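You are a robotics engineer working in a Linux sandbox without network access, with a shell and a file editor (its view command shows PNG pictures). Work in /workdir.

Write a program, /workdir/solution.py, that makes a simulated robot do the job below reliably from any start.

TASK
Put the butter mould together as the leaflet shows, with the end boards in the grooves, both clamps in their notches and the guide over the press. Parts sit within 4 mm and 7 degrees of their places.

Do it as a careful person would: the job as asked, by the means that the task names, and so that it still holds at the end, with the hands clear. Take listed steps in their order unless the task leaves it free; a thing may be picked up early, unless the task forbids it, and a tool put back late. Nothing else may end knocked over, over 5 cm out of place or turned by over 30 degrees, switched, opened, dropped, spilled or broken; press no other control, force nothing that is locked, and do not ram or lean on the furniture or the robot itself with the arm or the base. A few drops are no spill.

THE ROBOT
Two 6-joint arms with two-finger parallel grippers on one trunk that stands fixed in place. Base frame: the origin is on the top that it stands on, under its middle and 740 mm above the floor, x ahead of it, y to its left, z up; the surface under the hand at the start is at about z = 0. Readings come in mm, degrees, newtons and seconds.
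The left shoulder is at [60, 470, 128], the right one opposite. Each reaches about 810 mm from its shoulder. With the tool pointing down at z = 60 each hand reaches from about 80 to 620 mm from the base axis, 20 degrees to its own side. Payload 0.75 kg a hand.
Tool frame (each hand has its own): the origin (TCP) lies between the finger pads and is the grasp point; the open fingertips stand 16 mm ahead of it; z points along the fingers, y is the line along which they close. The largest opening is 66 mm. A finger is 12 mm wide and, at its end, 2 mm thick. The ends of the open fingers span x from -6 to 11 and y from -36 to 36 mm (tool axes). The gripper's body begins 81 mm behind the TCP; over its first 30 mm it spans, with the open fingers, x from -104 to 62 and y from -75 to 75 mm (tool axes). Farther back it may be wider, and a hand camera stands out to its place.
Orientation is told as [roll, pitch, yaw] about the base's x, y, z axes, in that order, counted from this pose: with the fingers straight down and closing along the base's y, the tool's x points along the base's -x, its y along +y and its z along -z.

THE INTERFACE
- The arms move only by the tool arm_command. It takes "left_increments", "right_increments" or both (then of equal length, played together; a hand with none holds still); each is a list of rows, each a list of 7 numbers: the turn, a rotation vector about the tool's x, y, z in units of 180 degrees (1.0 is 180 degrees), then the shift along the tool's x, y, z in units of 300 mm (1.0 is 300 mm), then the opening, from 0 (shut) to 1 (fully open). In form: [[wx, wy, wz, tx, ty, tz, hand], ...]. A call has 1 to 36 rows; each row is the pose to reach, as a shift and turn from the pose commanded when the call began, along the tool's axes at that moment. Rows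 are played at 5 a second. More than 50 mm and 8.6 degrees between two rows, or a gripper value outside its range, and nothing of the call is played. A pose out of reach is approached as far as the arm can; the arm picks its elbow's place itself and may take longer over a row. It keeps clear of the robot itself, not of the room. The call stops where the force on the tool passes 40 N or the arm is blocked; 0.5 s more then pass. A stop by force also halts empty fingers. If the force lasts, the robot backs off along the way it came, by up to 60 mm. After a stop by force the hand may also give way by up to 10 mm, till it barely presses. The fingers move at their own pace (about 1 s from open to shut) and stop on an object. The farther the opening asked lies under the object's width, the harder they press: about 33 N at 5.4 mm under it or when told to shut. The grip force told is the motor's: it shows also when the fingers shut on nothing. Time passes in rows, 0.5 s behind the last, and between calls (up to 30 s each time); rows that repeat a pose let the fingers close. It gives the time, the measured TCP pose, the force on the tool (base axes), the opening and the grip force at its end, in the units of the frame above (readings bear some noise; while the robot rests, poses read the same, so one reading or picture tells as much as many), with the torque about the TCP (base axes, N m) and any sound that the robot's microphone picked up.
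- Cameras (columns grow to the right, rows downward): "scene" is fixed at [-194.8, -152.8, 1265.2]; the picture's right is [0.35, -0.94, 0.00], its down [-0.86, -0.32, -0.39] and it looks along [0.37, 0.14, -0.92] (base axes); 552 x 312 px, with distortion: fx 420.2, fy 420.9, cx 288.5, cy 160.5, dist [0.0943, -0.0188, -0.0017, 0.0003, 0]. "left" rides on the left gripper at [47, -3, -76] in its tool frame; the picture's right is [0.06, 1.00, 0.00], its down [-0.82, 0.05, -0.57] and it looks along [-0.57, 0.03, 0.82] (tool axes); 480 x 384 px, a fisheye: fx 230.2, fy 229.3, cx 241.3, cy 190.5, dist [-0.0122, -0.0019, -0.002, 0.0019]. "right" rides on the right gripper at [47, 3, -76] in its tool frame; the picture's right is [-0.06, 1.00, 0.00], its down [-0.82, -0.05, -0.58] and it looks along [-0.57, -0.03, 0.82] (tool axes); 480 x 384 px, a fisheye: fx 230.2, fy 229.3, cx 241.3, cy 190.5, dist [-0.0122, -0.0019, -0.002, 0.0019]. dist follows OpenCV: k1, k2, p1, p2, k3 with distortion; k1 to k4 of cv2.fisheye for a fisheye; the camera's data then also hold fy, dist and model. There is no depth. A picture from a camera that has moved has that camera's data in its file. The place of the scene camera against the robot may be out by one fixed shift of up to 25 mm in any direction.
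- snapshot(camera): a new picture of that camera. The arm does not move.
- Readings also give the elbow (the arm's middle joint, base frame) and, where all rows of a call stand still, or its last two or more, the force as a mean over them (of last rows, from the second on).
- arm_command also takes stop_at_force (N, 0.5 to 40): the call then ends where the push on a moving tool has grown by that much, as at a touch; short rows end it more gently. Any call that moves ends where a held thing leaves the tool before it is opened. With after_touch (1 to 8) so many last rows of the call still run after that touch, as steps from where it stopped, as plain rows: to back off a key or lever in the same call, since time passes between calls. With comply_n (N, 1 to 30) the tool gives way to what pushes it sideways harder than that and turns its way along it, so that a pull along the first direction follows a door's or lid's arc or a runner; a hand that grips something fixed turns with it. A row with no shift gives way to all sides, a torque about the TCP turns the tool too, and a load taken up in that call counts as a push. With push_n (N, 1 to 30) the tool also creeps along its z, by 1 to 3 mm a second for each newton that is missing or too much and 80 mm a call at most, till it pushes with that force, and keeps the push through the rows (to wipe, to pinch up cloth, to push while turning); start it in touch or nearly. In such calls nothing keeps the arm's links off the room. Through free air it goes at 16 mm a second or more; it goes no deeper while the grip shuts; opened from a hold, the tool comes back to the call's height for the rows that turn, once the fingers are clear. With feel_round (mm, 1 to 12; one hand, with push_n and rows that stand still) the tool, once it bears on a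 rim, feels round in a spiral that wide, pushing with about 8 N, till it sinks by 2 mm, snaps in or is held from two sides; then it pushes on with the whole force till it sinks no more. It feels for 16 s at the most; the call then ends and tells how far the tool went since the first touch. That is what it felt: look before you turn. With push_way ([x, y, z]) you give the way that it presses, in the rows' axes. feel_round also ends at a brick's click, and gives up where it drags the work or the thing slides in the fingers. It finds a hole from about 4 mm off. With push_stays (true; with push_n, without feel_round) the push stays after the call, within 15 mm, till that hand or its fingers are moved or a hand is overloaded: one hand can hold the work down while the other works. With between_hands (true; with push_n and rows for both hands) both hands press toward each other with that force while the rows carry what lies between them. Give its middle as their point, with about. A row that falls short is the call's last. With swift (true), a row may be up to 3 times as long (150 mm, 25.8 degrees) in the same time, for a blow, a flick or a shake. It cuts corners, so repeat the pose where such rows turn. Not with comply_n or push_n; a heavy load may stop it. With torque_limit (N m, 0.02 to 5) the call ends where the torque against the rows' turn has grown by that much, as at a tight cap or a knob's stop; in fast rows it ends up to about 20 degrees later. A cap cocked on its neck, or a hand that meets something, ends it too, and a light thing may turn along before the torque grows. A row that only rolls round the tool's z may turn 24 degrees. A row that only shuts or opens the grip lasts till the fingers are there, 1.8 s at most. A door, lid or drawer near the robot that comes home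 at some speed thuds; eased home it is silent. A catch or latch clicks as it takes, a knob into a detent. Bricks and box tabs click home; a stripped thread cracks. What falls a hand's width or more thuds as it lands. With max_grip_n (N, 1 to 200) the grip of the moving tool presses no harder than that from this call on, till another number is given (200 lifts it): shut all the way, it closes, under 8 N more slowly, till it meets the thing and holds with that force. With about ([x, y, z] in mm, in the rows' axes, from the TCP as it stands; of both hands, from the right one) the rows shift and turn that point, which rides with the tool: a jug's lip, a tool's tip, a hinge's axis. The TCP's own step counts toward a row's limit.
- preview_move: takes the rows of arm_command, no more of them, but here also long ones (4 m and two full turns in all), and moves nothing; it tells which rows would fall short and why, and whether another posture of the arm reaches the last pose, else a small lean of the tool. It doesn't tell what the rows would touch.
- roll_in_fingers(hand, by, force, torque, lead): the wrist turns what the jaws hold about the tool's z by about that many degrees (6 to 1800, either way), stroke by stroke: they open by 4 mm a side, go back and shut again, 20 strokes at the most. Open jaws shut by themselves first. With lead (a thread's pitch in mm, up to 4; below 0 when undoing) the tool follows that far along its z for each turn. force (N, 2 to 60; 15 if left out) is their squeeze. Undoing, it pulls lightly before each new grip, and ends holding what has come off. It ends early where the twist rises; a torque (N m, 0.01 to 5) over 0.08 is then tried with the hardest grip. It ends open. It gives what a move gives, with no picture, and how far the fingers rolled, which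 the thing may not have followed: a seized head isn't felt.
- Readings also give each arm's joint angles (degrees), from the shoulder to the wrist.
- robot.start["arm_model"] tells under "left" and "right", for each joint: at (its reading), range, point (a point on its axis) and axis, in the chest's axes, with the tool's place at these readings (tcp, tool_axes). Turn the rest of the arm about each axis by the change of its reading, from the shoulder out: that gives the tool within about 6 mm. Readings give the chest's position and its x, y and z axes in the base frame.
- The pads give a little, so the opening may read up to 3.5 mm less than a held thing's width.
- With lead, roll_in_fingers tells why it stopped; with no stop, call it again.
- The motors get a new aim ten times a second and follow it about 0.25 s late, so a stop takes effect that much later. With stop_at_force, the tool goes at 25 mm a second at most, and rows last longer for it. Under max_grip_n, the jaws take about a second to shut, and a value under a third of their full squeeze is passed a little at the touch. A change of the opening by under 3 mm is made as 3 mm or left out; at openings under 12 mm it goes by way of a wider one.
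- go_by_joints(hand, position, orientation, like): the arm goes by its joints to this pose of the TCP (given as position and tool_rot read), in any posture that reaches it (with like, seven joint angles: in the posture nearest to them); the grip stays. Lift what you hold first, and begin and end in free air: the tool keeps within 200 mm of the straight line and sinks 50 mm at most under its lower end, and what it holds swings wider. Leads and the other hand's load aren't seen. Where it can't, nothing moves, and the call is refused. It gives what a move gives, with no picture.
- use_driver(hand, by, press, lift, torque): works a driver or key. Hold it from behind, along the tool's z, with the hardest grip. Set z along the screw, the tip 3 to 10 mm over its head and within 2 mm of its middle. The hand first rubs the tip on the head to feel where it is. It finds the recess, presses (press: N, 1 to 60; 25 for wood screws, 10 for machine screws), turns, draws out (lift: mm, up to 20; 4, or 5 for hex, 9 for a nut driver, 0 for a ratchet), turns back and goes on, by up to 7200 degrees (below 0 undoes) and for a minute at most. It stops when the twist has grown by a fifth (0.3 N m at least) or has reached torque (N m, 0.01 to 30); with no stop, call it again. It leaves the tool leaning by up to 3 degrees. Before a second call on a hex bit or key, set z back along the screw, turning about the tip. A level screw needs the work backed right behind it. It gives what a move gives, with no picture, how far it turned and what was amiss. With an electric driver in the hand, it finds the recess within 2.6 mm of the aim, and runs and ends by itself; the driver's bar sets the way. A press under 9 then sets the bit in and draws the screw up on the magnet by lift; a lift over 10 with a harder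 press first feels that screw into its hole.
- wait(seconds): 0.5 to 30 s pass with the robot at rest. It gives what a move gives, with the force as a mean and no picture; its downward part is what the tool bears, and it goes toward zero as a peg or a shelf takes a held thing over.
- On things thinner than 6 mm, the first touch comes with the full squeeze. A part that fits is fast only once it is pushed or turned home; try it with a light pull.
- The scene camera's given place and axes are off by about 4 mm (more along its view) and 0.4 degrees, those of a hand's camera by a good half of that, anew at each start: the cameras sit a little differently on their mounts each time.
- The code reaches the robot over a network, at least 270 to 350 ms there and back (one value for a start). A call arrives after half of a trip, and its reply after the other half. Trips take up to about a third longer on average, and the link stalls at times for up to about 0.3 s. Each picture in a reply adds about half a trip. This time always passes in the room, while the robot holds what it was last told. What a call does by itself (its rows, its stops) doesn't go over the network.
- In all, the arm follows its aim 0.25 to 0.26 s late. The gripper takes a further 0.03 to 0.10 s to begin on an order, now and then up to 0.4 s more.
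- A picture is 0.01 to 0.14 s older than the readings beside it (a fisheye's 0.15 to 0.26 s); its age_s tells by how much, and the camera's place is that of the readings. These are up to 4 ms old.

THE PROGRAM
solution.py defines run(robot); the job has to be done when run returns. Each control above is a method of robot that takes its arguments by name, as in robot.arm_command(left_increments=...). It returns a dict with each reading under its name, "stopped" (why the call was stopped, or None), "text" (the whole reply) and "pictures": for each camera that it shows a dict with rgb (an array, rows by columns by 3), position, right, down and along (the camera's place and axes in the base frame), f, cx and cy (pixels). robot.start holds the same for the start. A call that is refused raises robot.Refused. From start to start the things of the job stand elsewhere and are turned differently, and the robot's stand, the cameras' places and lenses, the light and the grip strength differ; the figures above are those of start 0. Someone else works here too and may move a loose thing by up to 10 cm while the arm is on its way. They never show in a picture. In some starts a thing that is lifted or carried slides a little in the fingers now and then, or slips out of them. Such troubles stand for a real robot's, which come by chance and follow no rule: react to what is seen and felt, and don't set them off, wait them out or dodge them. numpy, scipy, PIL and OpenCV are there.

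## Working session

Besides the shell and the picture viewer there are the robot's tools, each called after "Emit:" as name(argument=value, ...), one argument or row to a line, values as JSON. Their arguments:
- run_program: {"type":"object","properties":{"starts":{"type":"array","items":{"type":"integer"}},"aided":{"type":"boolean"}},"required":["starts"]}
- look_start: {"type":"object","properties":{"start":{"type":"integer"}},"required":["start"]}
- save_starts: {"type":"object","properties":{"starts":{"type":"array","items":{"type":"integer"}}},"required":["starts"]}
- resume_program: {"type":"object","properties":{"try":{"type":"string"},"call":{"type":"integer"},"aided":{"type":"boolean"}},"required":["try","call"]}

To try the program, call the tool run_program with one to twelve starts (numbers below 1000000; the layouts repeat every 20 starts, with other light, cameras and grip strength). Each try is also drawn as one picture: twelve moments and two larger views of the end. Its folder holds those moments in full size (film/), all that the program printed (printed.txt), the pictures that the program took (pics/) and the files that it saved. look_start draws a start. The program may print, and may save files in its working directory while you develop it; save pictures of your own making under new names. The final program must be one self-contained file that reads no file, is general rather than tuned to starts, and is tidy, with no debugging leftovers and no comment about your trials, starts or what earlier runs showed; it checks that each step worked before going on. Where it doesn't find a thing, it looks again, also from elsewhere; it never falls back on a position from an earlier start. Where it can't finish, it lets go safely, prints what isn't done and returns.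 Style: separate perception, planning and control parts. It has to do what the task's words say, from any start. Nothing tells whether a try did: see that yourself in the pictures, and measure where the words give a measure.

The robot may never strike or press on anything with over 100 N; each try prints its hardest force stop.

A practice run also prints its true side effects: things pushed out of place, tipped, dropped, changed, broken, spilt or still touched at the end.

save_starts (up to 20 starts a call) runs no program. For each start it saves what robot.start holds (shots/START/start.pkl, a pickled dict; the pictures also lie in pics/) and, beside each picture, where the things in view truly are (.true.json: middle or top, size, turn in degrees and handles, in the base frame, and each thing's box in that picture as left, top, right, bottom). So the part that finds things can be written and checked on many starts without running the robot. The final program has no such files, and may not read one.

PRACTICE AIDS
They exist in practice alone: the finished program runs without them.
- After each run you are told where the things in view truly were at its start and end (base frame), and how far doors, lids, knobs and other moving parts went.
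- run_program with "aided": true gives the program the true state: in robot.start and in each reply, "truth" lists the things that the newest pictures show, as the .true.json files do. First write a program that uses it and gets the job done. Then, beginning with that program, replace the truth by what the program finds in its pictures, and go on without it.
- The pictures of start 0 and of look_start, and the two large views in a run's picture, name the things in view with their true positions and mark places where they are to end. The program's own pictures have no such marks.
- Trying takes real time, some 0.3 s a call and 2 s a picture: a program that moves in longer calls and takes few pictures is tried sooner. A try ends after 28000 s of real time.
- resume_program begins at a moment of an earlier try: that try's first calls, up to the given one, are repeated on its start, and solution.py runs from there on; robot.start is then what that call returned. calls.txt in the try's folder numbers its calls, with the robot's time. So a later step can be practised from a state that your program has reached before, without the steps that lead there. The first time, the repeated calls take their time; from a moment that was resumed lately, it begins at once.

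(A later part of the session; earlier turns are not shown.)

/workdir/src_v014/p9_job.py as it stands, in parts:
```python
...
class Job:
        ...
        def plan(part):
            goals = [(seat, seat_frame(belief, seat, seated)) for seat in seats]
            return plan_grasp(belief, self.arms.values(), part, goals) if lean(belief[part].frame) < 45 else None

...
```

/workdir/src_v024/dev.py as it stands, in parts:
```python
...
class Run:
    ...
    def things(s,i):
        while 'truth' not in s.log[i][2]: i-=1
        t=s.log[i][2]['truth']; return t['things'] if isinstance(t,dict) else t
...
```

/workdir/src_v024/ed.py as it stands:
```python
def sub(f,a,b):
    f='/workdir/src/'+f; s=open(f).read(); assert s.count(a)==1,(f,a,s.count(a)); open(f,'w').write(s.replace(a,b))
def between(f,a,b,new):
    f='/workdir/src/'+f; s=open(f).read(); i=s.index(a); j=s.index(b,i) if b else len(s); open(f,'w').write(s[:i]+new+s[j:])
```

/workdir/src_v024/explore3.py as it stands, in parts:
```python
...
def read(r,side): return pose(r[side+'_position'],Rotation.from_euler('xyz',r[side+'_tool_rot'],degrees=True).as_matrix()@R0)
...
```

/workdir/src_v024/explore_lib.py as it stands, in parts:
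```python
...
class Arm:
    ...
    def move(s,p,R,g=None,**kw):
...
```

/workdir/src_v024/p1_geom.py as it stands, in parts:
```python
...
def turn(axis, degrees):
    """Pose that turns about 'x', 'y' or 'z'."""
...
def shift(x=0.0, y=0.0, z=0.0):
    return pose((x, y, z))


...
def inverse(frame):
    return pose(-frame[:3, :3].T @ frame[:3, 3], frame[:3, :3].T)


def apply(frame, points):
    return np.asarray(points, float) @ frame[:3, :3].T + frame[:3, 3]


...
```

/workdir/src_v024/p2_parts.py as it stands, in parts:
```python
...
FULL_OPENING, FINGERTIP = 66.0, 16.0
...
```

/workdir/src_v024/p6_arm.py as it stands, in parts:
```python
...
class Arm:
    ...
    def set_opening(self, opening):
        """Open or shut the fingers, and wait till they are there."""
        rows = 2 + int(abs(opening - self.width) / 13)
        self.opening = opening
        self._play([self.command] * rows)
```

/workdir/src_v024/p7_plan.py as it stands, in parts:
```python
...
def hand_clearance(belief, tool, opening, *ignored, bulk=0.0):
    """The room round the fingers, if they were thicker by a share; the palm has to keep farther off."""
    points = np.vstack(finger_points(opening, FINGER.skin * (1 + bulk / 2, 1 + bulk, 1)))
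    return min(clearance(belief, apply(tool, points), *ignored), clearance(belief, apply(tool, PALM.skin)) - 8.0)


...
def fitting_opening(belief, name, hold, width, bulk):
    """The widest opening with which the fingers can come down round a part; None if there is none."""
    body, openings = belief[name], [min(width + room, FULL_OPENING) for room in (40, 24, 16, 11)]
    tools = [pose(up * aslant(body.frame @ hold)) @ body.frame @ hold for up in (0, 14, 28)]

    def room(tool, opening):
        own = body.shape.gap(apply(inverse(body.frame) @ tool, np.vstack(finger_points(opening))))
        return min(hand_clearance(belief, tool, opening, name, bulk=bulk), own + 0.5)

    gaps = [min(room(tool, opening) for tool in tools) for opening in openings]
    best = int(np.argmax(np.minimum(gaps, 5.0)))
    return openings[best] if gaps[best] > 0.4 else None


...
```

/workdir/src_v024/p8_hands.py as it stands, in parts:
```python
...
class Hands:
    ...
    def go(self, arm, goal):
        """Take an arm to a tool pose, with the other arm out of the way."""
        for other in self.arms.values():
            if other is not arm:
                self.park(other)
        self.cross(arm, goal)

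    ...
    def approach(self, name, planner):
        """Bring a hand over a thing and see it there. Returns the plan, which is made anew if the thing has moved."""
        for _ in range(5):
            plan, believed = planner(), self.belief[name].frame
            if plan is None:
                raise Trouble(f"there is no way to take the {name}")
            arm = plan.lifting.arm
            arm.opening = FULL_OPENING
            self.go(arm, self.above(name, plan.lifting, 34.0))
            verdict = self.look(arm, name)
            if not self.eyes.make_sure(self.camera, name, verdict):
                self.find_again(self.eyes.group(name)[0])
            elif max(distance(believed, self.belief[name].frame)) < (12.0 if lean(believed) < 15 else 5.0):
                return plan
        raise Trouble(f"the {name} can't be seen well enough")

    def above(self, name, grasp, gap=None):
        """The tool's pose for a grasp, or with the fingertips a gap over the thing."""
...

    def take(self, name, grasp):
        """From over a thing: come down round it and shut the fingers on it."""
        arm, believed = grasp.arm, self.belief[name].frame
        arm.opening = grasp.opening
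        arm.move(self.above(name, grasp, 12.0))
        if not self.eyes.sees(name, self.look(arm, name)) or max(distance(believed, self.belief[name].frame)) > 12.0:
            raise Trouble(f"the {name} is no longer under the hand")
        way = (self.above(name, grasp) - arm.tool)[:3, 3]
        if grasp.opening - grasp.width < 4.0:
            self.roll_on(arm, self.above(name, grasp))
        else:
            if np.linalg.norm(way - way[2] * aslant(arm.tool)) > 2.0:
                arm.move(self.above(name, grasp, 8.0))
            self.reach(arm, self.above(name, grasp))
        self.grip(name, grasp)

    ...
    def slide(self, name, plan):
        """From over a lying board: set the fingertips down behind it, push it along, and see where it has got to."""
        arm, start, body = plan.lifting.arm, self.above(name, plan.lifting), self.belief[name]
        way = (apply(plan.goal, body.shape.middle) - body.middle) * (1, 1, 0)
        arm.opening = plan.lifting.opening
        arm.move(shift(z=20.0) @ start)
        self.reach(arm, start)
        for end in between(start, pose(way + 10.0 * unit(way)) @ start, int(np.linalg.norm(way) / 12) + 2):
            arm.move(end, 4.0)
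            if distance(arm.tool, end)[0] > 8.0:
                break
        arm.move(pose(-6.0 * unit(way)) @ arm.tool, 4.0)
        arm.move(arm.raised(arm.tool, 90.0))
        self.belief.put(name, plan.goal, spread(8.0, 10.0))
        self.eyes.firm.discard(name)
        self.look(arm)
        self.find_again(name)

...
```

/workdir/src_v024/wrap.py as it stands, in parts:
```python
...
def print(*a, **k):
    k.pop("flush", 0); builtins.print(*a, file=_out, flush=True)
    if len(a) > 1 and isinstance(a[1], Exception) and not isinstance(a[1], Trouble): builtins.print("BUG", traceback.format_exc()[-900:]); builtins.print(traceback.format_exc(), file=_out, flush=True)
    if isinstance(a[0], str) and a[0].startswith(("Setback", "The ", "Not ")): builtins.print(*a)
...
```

View /workdir/view/a.png

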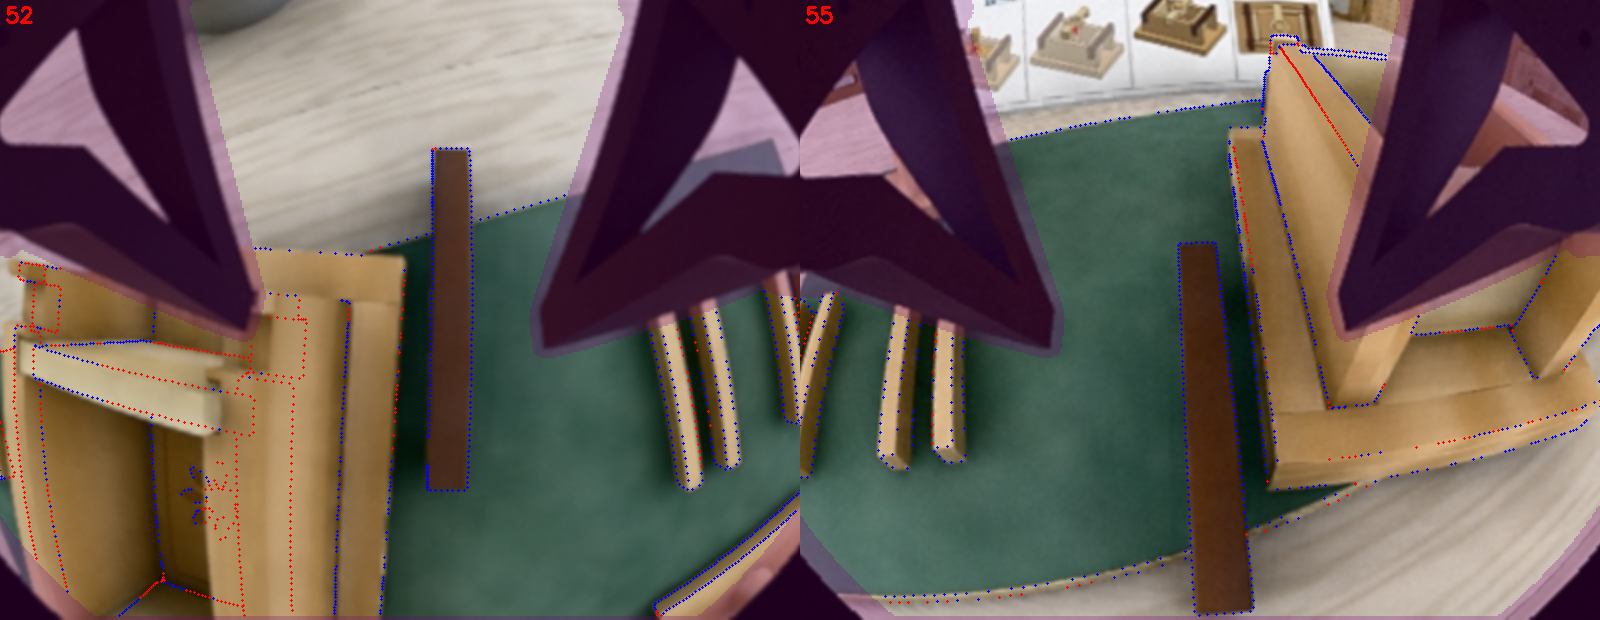

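```bash
cd /workdir && python3 - <<'PY'
exec(open('src/ed.py').read())
sub('p8_hands.py','''            self.go(arm, self.above(name, plan.lifting, 34.0))
''','''            self.go(arm, self.hover(name, plan.lifting))
''')
sub('p8_hands.py','''    def take(self, name, grasp):
        """From over a thing: come down round it and shut the fingers on it."""
        arm, believed = grasp.arm, self.belief[name].frame
        arm.opening = grasp.opening
''','''    def hover(self, name, grasp):
        """The tool's pose for a look at a thing before it is taken, with the open fingers clear of its neighbours."""
        tools = [self.above(name, grasp, gap) for gap in range(34, 115, 10)]
        clear = (tool for tool in tools if hand_clearance(self.belief, tool, FULL_OPENING, name, bulk=0.4) > 12.0)
        return next(clear, tools[-1])

    def take(self, name, grasp):
        """From over a thing: come down round it and shut the fingers on it."""
        arm, believed = grasp.arm, self.belief[name].frame
        arm.set_opening(grasp.opening)
''')
sub('p8_hands.py','''        arm.opening = plan.lifting.opening
        arm.move(shift(z=20.0) @ start)''','''        arm.set_opening(plan.lifting.opening)
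        arm.move(shift(z=20.0) @ start)''')
sub('p7_plan.py','for up in (0, 14, 28)]','for up in (0, 14, 28, 50)]')
PY
export OMP_NUM_THREADS=1; cat > /tmp/a.py <<'EOF'
exec(open('src/dev.py').read())
for path in sys.argv[1:]:
    R=Run(path); last=None
    for v,(i,*_) in enumerate(R.views):
        T=R.things(i); b=[t for t in T if 'base' in t['name']]
        if not b: continue
        F=inverse(shift(*b[0]['centre'][:2])@turn('z',b[0]['yaw']))
        o=[(t['name'].split()[-1][0],*np.rint(apply(F,t['centre'])).astype(int).tolist(),t['tilt']) for t in T if t['name'] in('long mould side','mould end board')]
        o=sorted(x for x in o if abs(x[1])<100 and abs(x[2])<70)
        s=' '.join('%s(%d,%d,%d)t%d'%x for x in o)+' base t%d'%b[0]['tilt']
        key=[(x[0],x[4]//3,x[3]//3 if x[3]<75 else 0) for x in o]
        if key!=last: print('v%d #%d'%(v,i),s)
        last=key
EOF
python3 /tmp/a.py 024_start138 | head -50; grep -n "== straighten\|== set_aside\|== take\|DROP" runs/024_start138/trace.txt -A1 | grep -o "== .*\|#[0-9]* " | paste -sd' ' | cut -c1-900
```

```text
v0 #6  base t1
v8 #38 s(0,-41,94)t0 base t1
v9 #40 s(0,-45,85)t3 base t1
v11 #52 s(-1,-41,68)t0 base t1
v12 #58 s(-1,-42,62)t1 base t1
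v16 #70 s(-1,-42,62)t1 s(1,44,91)t1 base t1
v17 #72 s(-2,41,85)t4 s(-1,-42,62)t1 base t1
v18 #74 s(-1,-42,62)t1 s(0,43,84)t3 base t1
v19 #82 s(-1,-42,62)t1 s(1,41,67)t1 base t1
v20 #87 s(-1,-42,62)t1 s(1,42,62)t1 base t1
v24 #99 b(61,-1,158)t1 s(-1,-42,62)t1 s(1,42,62)t1 base t1
v31 #123 b(61,0,66)t1 s(-1,-42,62)t1 s(1,42,62)t1 base t1
v35 #135 b(-58,-3,161)t0 b(61,0,66)t1 s(-1,-42,62)t1 s(1,42,62)t1 base t1
v37 #148 b(-60,0,67)t1 b(61,0,66)t1 s(-1,-42,62)t1 s(1,42,62)t1 base t1
v42 #161 b(-58,-2,97)t1 b(61,0,66)t1 s(1,-48,62)t11 s(2,42,62)t1 base t1
v46 #172 b(-58,3,127)t1 b(61,0,66)t1 s(1,-49,62)t12 s(1,43,62)t2 base t1
v47 #174 b(-59,2,117)t1 b(61,0,66)t1 s(0,43,62)t1 s(1,-49,62)t12 base t1
v48 #176 b(-59,1,104)t1 b(61,0,66)t1 s(1,-49,62)t13 s(1,42,62)t1 base t1
v51 #187 b(-59,3,71)t2 b(61,0,66)t1 s(0,44,62)t2 s(1,-50,62)t15 base t1
v55 #204 b(-59,3,70)t2 b(61,0,66)t1 s(1,-45,62)t4 s(1,50,62)t15 base t1
v63 #233 b(-58,1,99)t2 b(61,0,66)t1 s(1,-50,62)t15 s(2,42,62)t1 base t1
v64 #235 b(61,0,66)t1 s(1,-50,62)t15 s(2,42,62)t1 base t1
v69 #257 b(60,1,97)t1 s(0,43,62)t1 s(1,-50,62)t14 base t1
v70 #259 s(1,-50,62)t14 s(1,42,62)t1 base t1
v76 #286 s(1,-42,62)t1 s(1,42,62)t1 base t1
v80 #300 s(1,-42,62)t1 s(1,44,92)t1 base t1
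v81 #302 s(0,42,102)t1 s(1,-42,62)t1 base t1
v82 #304 s(1,-42,62)t1 s(2,41,86)t4 base t1
v83 #307 s(0,43,86)t4 s(1,-42,62)t1 base t1
v84 #312 s(1,-42,62)t1 s(1,42,78)t4 base t1
v85 #318 s(1,-42,62)t1 s(1,43,64)t0 base t1
v86 #323 s(1,-42,62)t1 s(1,43,62)t1 base t1
v90 #334 b(-56,2,157)t1 s(1,-42,62)t1 s(1,43,62)t1 base t1
v97 #355 b(-58,0,67)t1 s(0,43,62)t1 s(1,-42,62)t1 base t1
v102 #369 b(-58,0,67)t1 b(62,-2,158)t1 s(0,43,62)t1 s(1,-42,62)t1 base t1
v109 #390 b(-59,0,67)t1 b(61,1,66)t1 s(0,-42,62)t1 s(0,43,62)t1 base t1
== take ['base'] #12  == take ['side 1'] #29  == take ['side 2'] #61  == take ['end 1'] #91  == take ['end 2'] #126  == DROP end 2 72.46617689844396 #138  #141  == take ['end 2'] #155  == straighten ['side 1'] #194  == straighten ['side 2'] #209  == set_aside ['end 2'] #225  == take ['end 2'] #227  == set_aside ['end 1'] #245  == take ['end 1'] #248  == straighten ['side 1'] #276  == take ['side 2'] #292  == take ['end 2'] #327  == take ['end 1'] #361  == take ['clamp 1'] #393  == take ['clamp 2'] #437  == take ['press'] #479  == DROP press 58.517976462382975 #501  #504  == take ['guide'] #533 
```

```bash
cd /workdir && ls && cat build.sh && wc -l src/p*.py && ls src
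```

```text
build.sh
old
pics
runs
shots
solution.py
src
src_v010
src_v011
src_v014
src_v016
src_v018
src_v019
src_v021
src_v024
start0
view
#!/bin/bash
cd /workdir
python3 - <<'PY'
import glob,re
s="\n\n\n".join(open(f).read().strip("\n") for f in sorted(glob.glob("src/p[0-9]_*.py")))+"\n"
open("solution.py","w").write(re.sub(r"\n{4,}","\n\n\n",s))
PY
[ "$1" = final ] || cat src/wrap.py >> solution.py
[ "$1" = drop ] && { cat src/x_drop.py >> solution.py; echo "_SEED = ${2:-0}" >> solution.py; }
python3 -c "import ast;ast.parse(open('solution.py').read())"; wc -l solution.py
    18 src/p0_head.py
   230 src/p1_geom.py
   181 src/p2_parts.py
   347 src/p3_fit.py
   169 src/p4_belief.py
   547 src/p5_eyes.py
   120 src/p6_arm.py
   444 src/p7_plan.py
   440 src/p8_hands.py
   223 src/p9_job.py
    14 src/plot.py
  2733 total
an4.py
bundle.py
check.py
dev.py
ed.py
explore2.py
explore3.py
explore_lib.py
fingerfit.py
fit0.py
joints.py
kin0.py
kinfit.py
ortho.py
p0_head.py
p1_geom.py
p2_parts.py
p3_fit.py
p4_belief.py
p5_eyes.py
p6_arm.py
p7_plan.py
p8_hands.py
p9_job.py
plot.py
replay.py
shapes0.py
slips.py
stats.py
t1.py
t_cand.py
t_cand2.py
t_cast.py
t_cast2.py
t_cl.py
t_exam.py
t_fall.py
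t_find.py
t_first.py
t_fric.py
t_gap.py
t_hand.py
t_hand2.py
t_hist.py
t_last.py
t_mat.py
t_mould.py
t_on.py
t_on2.py
t_plan.py
t_plan2.py
t_plan3.py
t_sc.py
t_scene.py
t_seat.py
t_sight.py
t_slide.py
t_tab.py
t_told.py
t_tone.py
t_zoom.py
viewer.py
wrap.py
x_drop.py
x_hand.py
x_redo.py
```

```bash
cd /workdir && export OMP_NUM_THREADS=1 && ./build.sh && (time python3 src/t_plan.py > view/plan_after.txt) 2>&1 | tail -4; diff view/plan_before.txt view/plan_after.txt | head -60; cat src/t_plan.py
```

```text
2798 solution.py

real	0m49.525s
user	0m49.281s
sys	0m0.171s
1,20c1,20
< 0 r[219.  -3.]->[243.  -3.] 24mm 10deg yaw 0 sL:t0,x0,o54,e79 sL:t0,x0,o54,e47 eR:t6,x-7,o50,e75 eR:t6,x-7,o50,e58 cR:t0,x0,o54,e68 cR:t6,x0,o54,e53 pL:t6,x0,o66,e49 gL:t6,x0,o66,e64 0.1+1.4
< 1 l[249.   5.]->[249.  -7.] 12mm 10deg yaw -76 sL:t0,x0,o54,e60 sL:t0,x0,o54,e65 eR:t6,x-7,o50,e81 eR:t12,x0,o50,e46 cR:t0,x0,o54,e80 cR:t12,x0,o54,e38 pL:t6,x0,o66,e53 gR:t6,x0,o66,e66 0.2+1.6
< 2 l[218.   3.]->[242.   3.] 24mm 20deg yaw 15 sL:t0,x0,o54,e82 sL:t0,x0,o54,e49 eR:t6,x-7,o50,e77 eR:t12,x0,o50,e54 cR:t0,x0,o54,e72 cR:t12,x0,o54,e50 pL:t0,x0,o66,e48 gR:t6,x0,o66,e63 0.2+1.5
< 3 l[217.  11.]->[253. -25.] 51mm 0deg yaw -90 sL:t0,x0,o54,e61 sL:t0,x0,o54,e46 eR:t6,x-7,o50,e86 eR:t12,x0,o50,e46 cR:t0,x0,o54,e87 cR:t12,x0,o54,e38 pL:t6,x0,o66,e43 gL:t6,x0,o66,e47 0.3+1.3
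< 4 l[196.  52.]->[268.  52.] 72mm 20deg yaw -10 sL:t0,x0,o54,e89 sL:t0,x0,o54,e68 eR:t12,x0,o50,e56 eR:t12,x0,o50,e41 cR:t6,x0,o54,e46 cR:t12,x0,o54,e39 pL:t6,x0,o66,e68 gL:t12,x0,o66,e82 0.2+1.6
< 5 r[198. -65.]->[258. -53.] 61mm 10deg yaw -26 sL:t0,x0,o54,e55 sL:t12,x0,o54,e40 eR:t6,x-7,o50,e81 eR:t6,x7,o50,e80 cR:t0,x0,o54,e72 cR:t0,x0,o54,e71 pL:t12,x0,o66,e41 gL:t12,x0,o66,e48 0.2+1.2
< 6 l[199. -48.]->[259. -12.] 70mm 80deg yaw -76 sL:t0,x0,o54,e56 sL:t0,x0,o54,e62 eR:t6,x-7,o50,e81 eR:t12,x0,o50,e47 cR:t0,x0,o54,e80 cR:t12,x0,o54,e40 pL:t6,x0,o66,e49 gR:t0,x0,o64,e58 1.3+1.3
< 7 r[198.   8.]->[246. -28.] 60mm 30deg yaw 89 sL:t0,x0,o54,e61 sL:t6,x0,o54,e57 eR:t6,x-7,o50,e87 eR:t6,x-7,o50,e45 cR:t0,x0,o54,e89 cR:t12,x0,o54,e40 pL:t6,x0,o66,e43 gR:t6,x0,o66,e69 0.2+1.4
< 8 l[239.   3.]->[263.  15.] 27mm 10deg yaw -1 sL:t0,x0,o54,e82 sL:t0,x0,o54,e52 eR:t6,x-7,o50,e67 eR:t12,x0,o34,e54 cR:t0,x0,o54,e59 cR:t12,x0,o54,e51 pL:t0,x0,o66,e49 gR:t12,x0,o66,e59 0.1+1.5
< 9 l[201. -13.]->[273. -13.] 72mm 10deg yaw 13 sL:t0,x0,o54,e73 sL:t6,x0,o54,e33 eR:t6,x-7,o50,e78 eR:t12,x0,o34,e54 cR:t0,x0,o54,e74 cR:t12,x0,o54,e49 pL:t6,x0,o66,e44 gL:t6,x0,o66,e55 0.1+1.2
< 10 l[233. -15.]->[269. -15.] 36mm 30deg yaw -8 sL:t0,x0,o54,e71 sL:t6,x0,o54,e43 eR:t6,x-7,o50,e74 eR:t6,x7,o50,e61 cR:t0,x0,o54,e66 [ho right o42 w18] cL:t12,x0,o42,e42 pL:t6,x0,o66,e42 gL:t0,x0,o66,e44 0.2+1.8
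< 11 aside guide [396.  -2.]->[ 393. -180.] r[195. -73.]->[279. -61.] 85mm 10deg yaw -20 sL:t0,x0,o54,e49 sL:t18,x0,o54,e36 eR:t6,x-7,o50,e82 eR:t6,x-7,o50,e77 cR:t0,x0,o30,e74 cR:t6,x0,o54,e75 pL:t18,x0,o66,e45 gR:t0,x0,o59,e71 31.8+1.3
< 12 r[236. -74.]->[236. -62.] 12mm 10deg yaw -88 sL:t6,x0,o54,e57 sL:t6,x0,o54,e44 eR:t6,x-7,o50,e96 eR:t6,x7,o50,e63 cR:t0,x0,o38,e97 cR:t0,x0,o54,e53 pL:t12,x0,o66,e41 gR:t6,x0,o66,e82 0.1+1.3
< 13 l[170.  52.]->[194.  28.] 34mm 40deg yaw -52 sL:t0,x0,o54,e85 sL:t6,x0,o54,e69 eR:t6,x7,o50,e74 eR:t12,x0,o50,e49 cR:t0,x0,o54,e70 cR:t12,x0,o54,e44 pL:t0,x0,o66,e65 gL:t0,x0,o66,e72 0.8+1.3
< 14 l[196.  13.]->[244. -23.] 60mm 0deg yaw -90 sL:t0,x0,o54,e63 sL:t0,x0,o54,e49 eR:t6,x-7,o50,e86 eR:t12,x0,o50,e47 cR:t0,x0,o54,e88 cR:t12,x0,o54,e38 pL:t6,x0,o66,e46 gR:t6,x0,o66,e68 0.2+1.3
< 15 l[227.   9.]->[275.   9.] 48mm 0deg yaw 7 sL:t0,x0,o54,e79 sL:t0,x0,o54,e46 eR:t6,x-7,o50,e70 eR:t12,x0,o50,e48 cR:t0,x0,o54,e64 cR:t12,x0,o54,e44 pL:t6,x0,o66,e48 gR:t6,x0,o66,e57 0.1+1.4
< 16 l[244.  50.]->[268.   2.] 54mm 40deg yaw 18 sL:t0,x0,o54,e78 sL:t0,x0,o54,e42 eR:t6,x-7,o50,e75 eR:t12,x0,o50,e46 cR:t0,x0,o54,e72 [ho right o29 w18] cL:t6,x0,o42,e58 pL:t6,x0,o66,e51 gL:t6,x0,o66,e62 0.7+2.7
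< 17  sL:t0,x0,o54,e51 sL:t6,x0,o54,e43 eR:t6,x-7,o50,e87 eR:t12,x0,o21,e50 cR:t0,x0,o54,e88 cR:t12,x0,o54,e42 pL:t12,x0,o66,e44 gR:t0,x0,o66,e65 0.0+1.4
< 18 l[207. 116.]->[243.  44.] 81mm 10deg yaw -2 sL:t0,x0,o54,e91 sL:t0,x0,o54,e67 eR:t6,x-7,o50,e58 eR:t12,x0,o50,e47 cR:t6,x0,o54,e58 cR:t12,x0,o54,e44 pL:t0,x0,o66,e64 gL:t6,x0,o66,e78 0.4+1.4
< 19 l[199.  -1.]->[259. -13.] 61mm 30deg yaw -81 sL:t0,x0,o54,e54 sL:t0,x0,o54,e63 eR:t6,x-7,o50,e82 eR:t12,x0,o50,e44 cR:t0,x0,o54,e82 cR:t12,x0,o54,e36 pL:t6,x0,o66,e49 gR:t0,x0,o66,e59 0.1+1.4
---
> 0 r[219.  -3.]->[243.  -3.] 24mm 10deg yaw 0 sL:t0,x0,o54,e79 sL:t0,x0,o54,e47 eR:t6,x-7,o50,e75 eR:t6,x-7,o50,e58 cR:t0,x0,o54,e68 cR:t6,x0,o54,e53 pL:t6,x0,o66,e49 gL:t6,x0,o66,e64 0.1+1.2
> 1 l[249.   5.]->[249.  -7.] 12mm 10deg yaw -76 sL:t0,x0,o54,e60 sL:t0,x0,o54,e65 eR:t6,x-7,o34,e81 eR:t12,x0,o50,e46 cR:t0,x0,o54,e80 cR:t12,x0,o54,e38 pL:t6,x0,o66,e53 gR:t6,x0,o66,e66 0.1+1.3
> 2 l[218.   3.]->[242.   3.] 24mm 20deg yaw 15 sL:t0,x0,o54,e82 sL:t0,x0,o54,e49 eR:t6,x-7,o50,e77 eR:t12,x0,o50,e54 cR:t0,x0,o54,e72 cR:t12,x0,o54,e50 pL:t0,x0,o66,e48 gR:t6,x0,o59,e61 0.1+1.7
> 3 l[217.  11.]->[253. -25.] 51mm 0deg yaw -90 sL:t0,x0,o54,e61 sL:t0,x0,o54,e46 eR:t6,x-7,o34,e86 eR:t12,x0,o50,e46 cR:t0,x0,o54,e87 cR:t12,x0,o54,e38 pL:t6,x0,o66,e43 gL:t6,x0,o66,e47 0.2+0.9
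> 4 l[196.  52.]->[268.  52.] 72mm 20deg yaw -10 sL:t0,x0,o54,e89 sL:t0,x0,o54,e68 eR:t12,x0,o50,e56 eR:t12,x0,o50,e41 cR:t6,x0,o54,e46 cR:t12,x0,o54,e39 pL:t6,x0,o66,e68 gL:t12,x0,o59,e82 0.1+1.2
> 5 r[198. -65.]->[258. -53.] 61mm 10deg yaw -26 sL:t0,x0,o54,e55 sL:t12,x0,o54,e40 eR:t6,x-7,o50,e81 eR:t6,x7,o50,e80 cR:t0,x0,o54,e72 cR:t0,x0,o54,e71 pL:t12,x0,o66,e41 gL:t12,x0,o66,e48 0.1+0.8
> 6 l[199. -48.]->[259. -12.] 70mm 80deg yaw -76 sL:t0,x0,o54,e56 sL:t0,x0,o54,e62 eR:t6,x-7,o50,e81 eR:t12,x0,o50,e47 cR:t0,x0,o54,e80 cR:t12,x0,o54,e40 pL:t6,x0,o66,e49 gR:t6,x0,o66,e64 1.0+1.1
> 7 r[198.   8.]->[246. -28.] 60mm 30deg yaw 89 sL:t0,x0,o54,e61 sL:t6,x0,o54,e57 eR:t6,x-7,o34,e87 eR:t6,x-7,o50,e45 cR:t0,x0,o54,e89 cR:t12,x0,o54,e40 pL:t6,x0,o66,e43 gR:t6,x0,o66,e69 0.1+1.0
> 8 l[239.   3.]->[263.  15.] 27mm 10deg yaw -1 sL:t0,x0,o54,e82 sL:t0,x0,o54,e52 eR:t6,x-7,o50,e67 eR:t12,x0,o34,e54 cR:t0,x0,o54,e59 cR:t12,x0,o54,e51 pL:t0,x0,o66,e49 gR:t12,x0,o66,e59 0.1+1.1
> 9 l[201. -13.]->[273. -13.] 72mm 10deg yaw 13 sL:t0,x0,o54,e73 sL:t6,x0,o54,e33 eR:t6,x-7,o50,e78 eR:t12,x0,o34,e54 cR:t0,x0,o54,e74 cR:t12,x0,o54,e49 pL:t6,x0,o66,e44 gL:t6,x0,o66,e55 0.1+1.0
> 10 l[233. -15.]->[269. -15.] 36mm 30deg yaw -8 sL:t0,x0,o54,e71 sL:t6,x0,o54,e43 eR:t6,x-7,o50,e74 eR:t6,x7,o50,e61 cR:t0,x0,o54,e66 [ho right o42 w18] cL:t12,x0,o42,e42 pL:t6,x0,o66,e42 gL:t0,x0,o66,e44 0.1+1.4
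> 11 aside guide [396.  -2.]->[ 393. -180.] r[195. -73.]->[279. -61.] 85mm 10deg yaw -20 sL:t0,x0,o54,e49 sL:t18,x0,o54,e36 eR:t6,x-7,o50,e82 eR:t6,x-7,o50,e77 cL:t6,x0,o25,e57 cR:t6,x0,o54,e75 pL:t18,x0,o66,e45 gR:t6,x0,o64,e77 18.6+2.2
> 12 r[236. -74.]->[236. -62.] 12mm 10deg yaw -88 sL:t6,x0,o54,e57 sL:t6,x0,o54,e44 eR:t6,x-7,o50,e96 eR:t6,x7,o50,e63 cR:t0,x0,o38,e97 cR:t0,x0,o54,e53 pL:t12,x0,o66,e41 gR:t6,x0,o66,e82 0.1+1.0
> 13 l[170.  52.]->[194.  28.] 34mm 40deg yaw -52 sL:t0,x0,o54,e85 sL:t6,x0,o54,e69 eR:t6,x7,o50,e74 eR:t12,x0,o50,e49 cR:t0,x0,o54,e70 cR:t12,x0,o54,e44 pL:t0,x0,o66,e65 gL:t0,x0,o59,e72 0.6+1.1
> 14 l[196.  13.]->[244. -23.] 60mm 0deg yaw -90 sL:t0,x0,o54,e63 sL:t0,x0,o54,e49 eR:t6,x-7,o50,e86 eR:t12,x0,o50,e47 cR:t0,x0,o54,e88 cR:t12,x0,o54,e38 pL:t6,x0,o66,e46 gR:t6,x0,o66,e68 0.1+1.1
> 15 l[227.   9.]->[275.   9.] 48mm 0deg yaw 7 sL:t0,x0,o54,e79 sL:t0,x0,o54,e46 eR:t6,x-7,o50,e70 eR:t12,x0,o50,e48 cR:t0,x0,o54,e64 cR:t12,x0,o54,e44 pL:t6,x0,o66,e48 gR:t6,x0,o66,e57 0.1+1.0
> 16 l[244.  50.]->[268.   2.] 54mm 40deg yaw 18 sL:t0,x0,o54,e78 sL:t0,x0,o54,e42 eR:t6,x-7,o26,e75 eR:t12,x0,o50,e46 cR:t0,x0,o54,e72 [ho right o29 w18] cL:t6,x0,o42,e58 pL:t6,x0,o66,e51 gL:t6,x0,o59,e62 0.6+2.9
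> 17  sL:t0,x0,o54,e51 sL:t6,x0,o54,e43 eR:t6,x-7,o34,e87 eR:t12,x0,o21,e50 cR:t0,x0,o54,e88 cR:t12,x0,o54,e42 pL:t12,x0,o66,e44 gR:t0,x0,o66,e65 0.0+0.9
> 18 l[207. 116.]->[243.  44.] 81mm 10deg yaw -2 sL:t0,x0,o54,e91 sL:t0,x0,o54,e67 eR:t6,x-7,o50,e58 eR:t12,x0,o50,e47 cR:t6,x0,o54,e58 cR:t12,x0,o54,e44 pL:t0,x0,o66,e64 gL:t6,x0,o64,e78 0.2+0.9
> 19 l[199.  -1.]->[259. -13.] 61mm 30deg yaw -81 sL:t0,x0,o54,e54 sL:t0,x0,o54,e63 eR:t6,x-7,o50,e82 eR:t12,x0,o50,e44 cR:t0,x0,o54,e82 cR:t12,x0,o54,e36 pL:t6,x0,o66,e49 gR:t0,x0,o66,e59 0.1+1.2
exec(open('src/dev.py').read())
class Rb: pass
for n in [int(a) for a in sys.argv[1:]] or range(20):
    s,T=shot(n); t0=time.time(); r=Rb(); r.start=s
    B=Belief({k:HandMount(k,np.eye(4)) for k in SIDES}); arms={k:Arm(r,k,B.mounts[k]) for k in SIDES}; A=list(arms.values())
    for k,f in T.items(): B.put(k,f,spread(1,1))
    out=''
    if not workable(B,arms,T['base'],SEATS,(0,-18,18)):
        p=plan_base_move(B,arms)
        while not p:
            name,way=plan_clearing(B,arms); g=plan_lifting(B,A,name).lifting; g.arm.width=g.width
            f=free_place(B,g.arm,name,g.hold,way); out+='aside %s %s->%s '%(name,B[name].frame[:2,3].round(),f[:2,3].round()); B[name].frame=f
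            p=plan_base_move(B,arms)
        g,goal=p.lifting,p.goal; out+='%s%s->%s %.0fmm %.0fdeg yaw %.0f'%(g.arm.side[0],T['base'][:2,3].round(),goal[:2,3].round(),*distance(T['base'],goal),wrap(heading(goal),180)); B['base'].frame=goal
    t1=time.time(); seated={}
    for name in NAMES[2:]:
        if name not in B.bodies: out+=' (skip)'; continue
        goals={k:seat_frame(B,k,seated) for k in SEATS if kind_of(k)==kind_of(name) and k not in seated}
        p=plan_direct(B,A,name,goals)
        if not p and lean(B[name].frame)>15:
            p=plan_handover(B,A,name,goals)
            if p: out+=' [ho %s o%.0f w%.0f]'%(p.lifting.arm.side,p.lifting.opening,p.lifting.width)
        if not p: out+=' NONE:'+name; break
        g,seat,half=p.putting,p.seat,p.half; f=seat_frame(B,seat,seated)@half; q=g.arm.mount.joints(shift(z=HANDLING[kind_of(name)].gates[0]+HOVER)@f@g.hold)
        out+=' %s%s:t%.0f,x%.0f,o%.0f,e%.0f'%(name[0],g.arm.side[0].upper(),180-lean(g.hold),apply(g.hold,(0,0,16))[0],g.opening,q[2]); B[name].frame=f; seated[seat]=name
    print(n,out,'%.1f+%.1f'%(t1-t0,time.time()-t1),flush=True)
```

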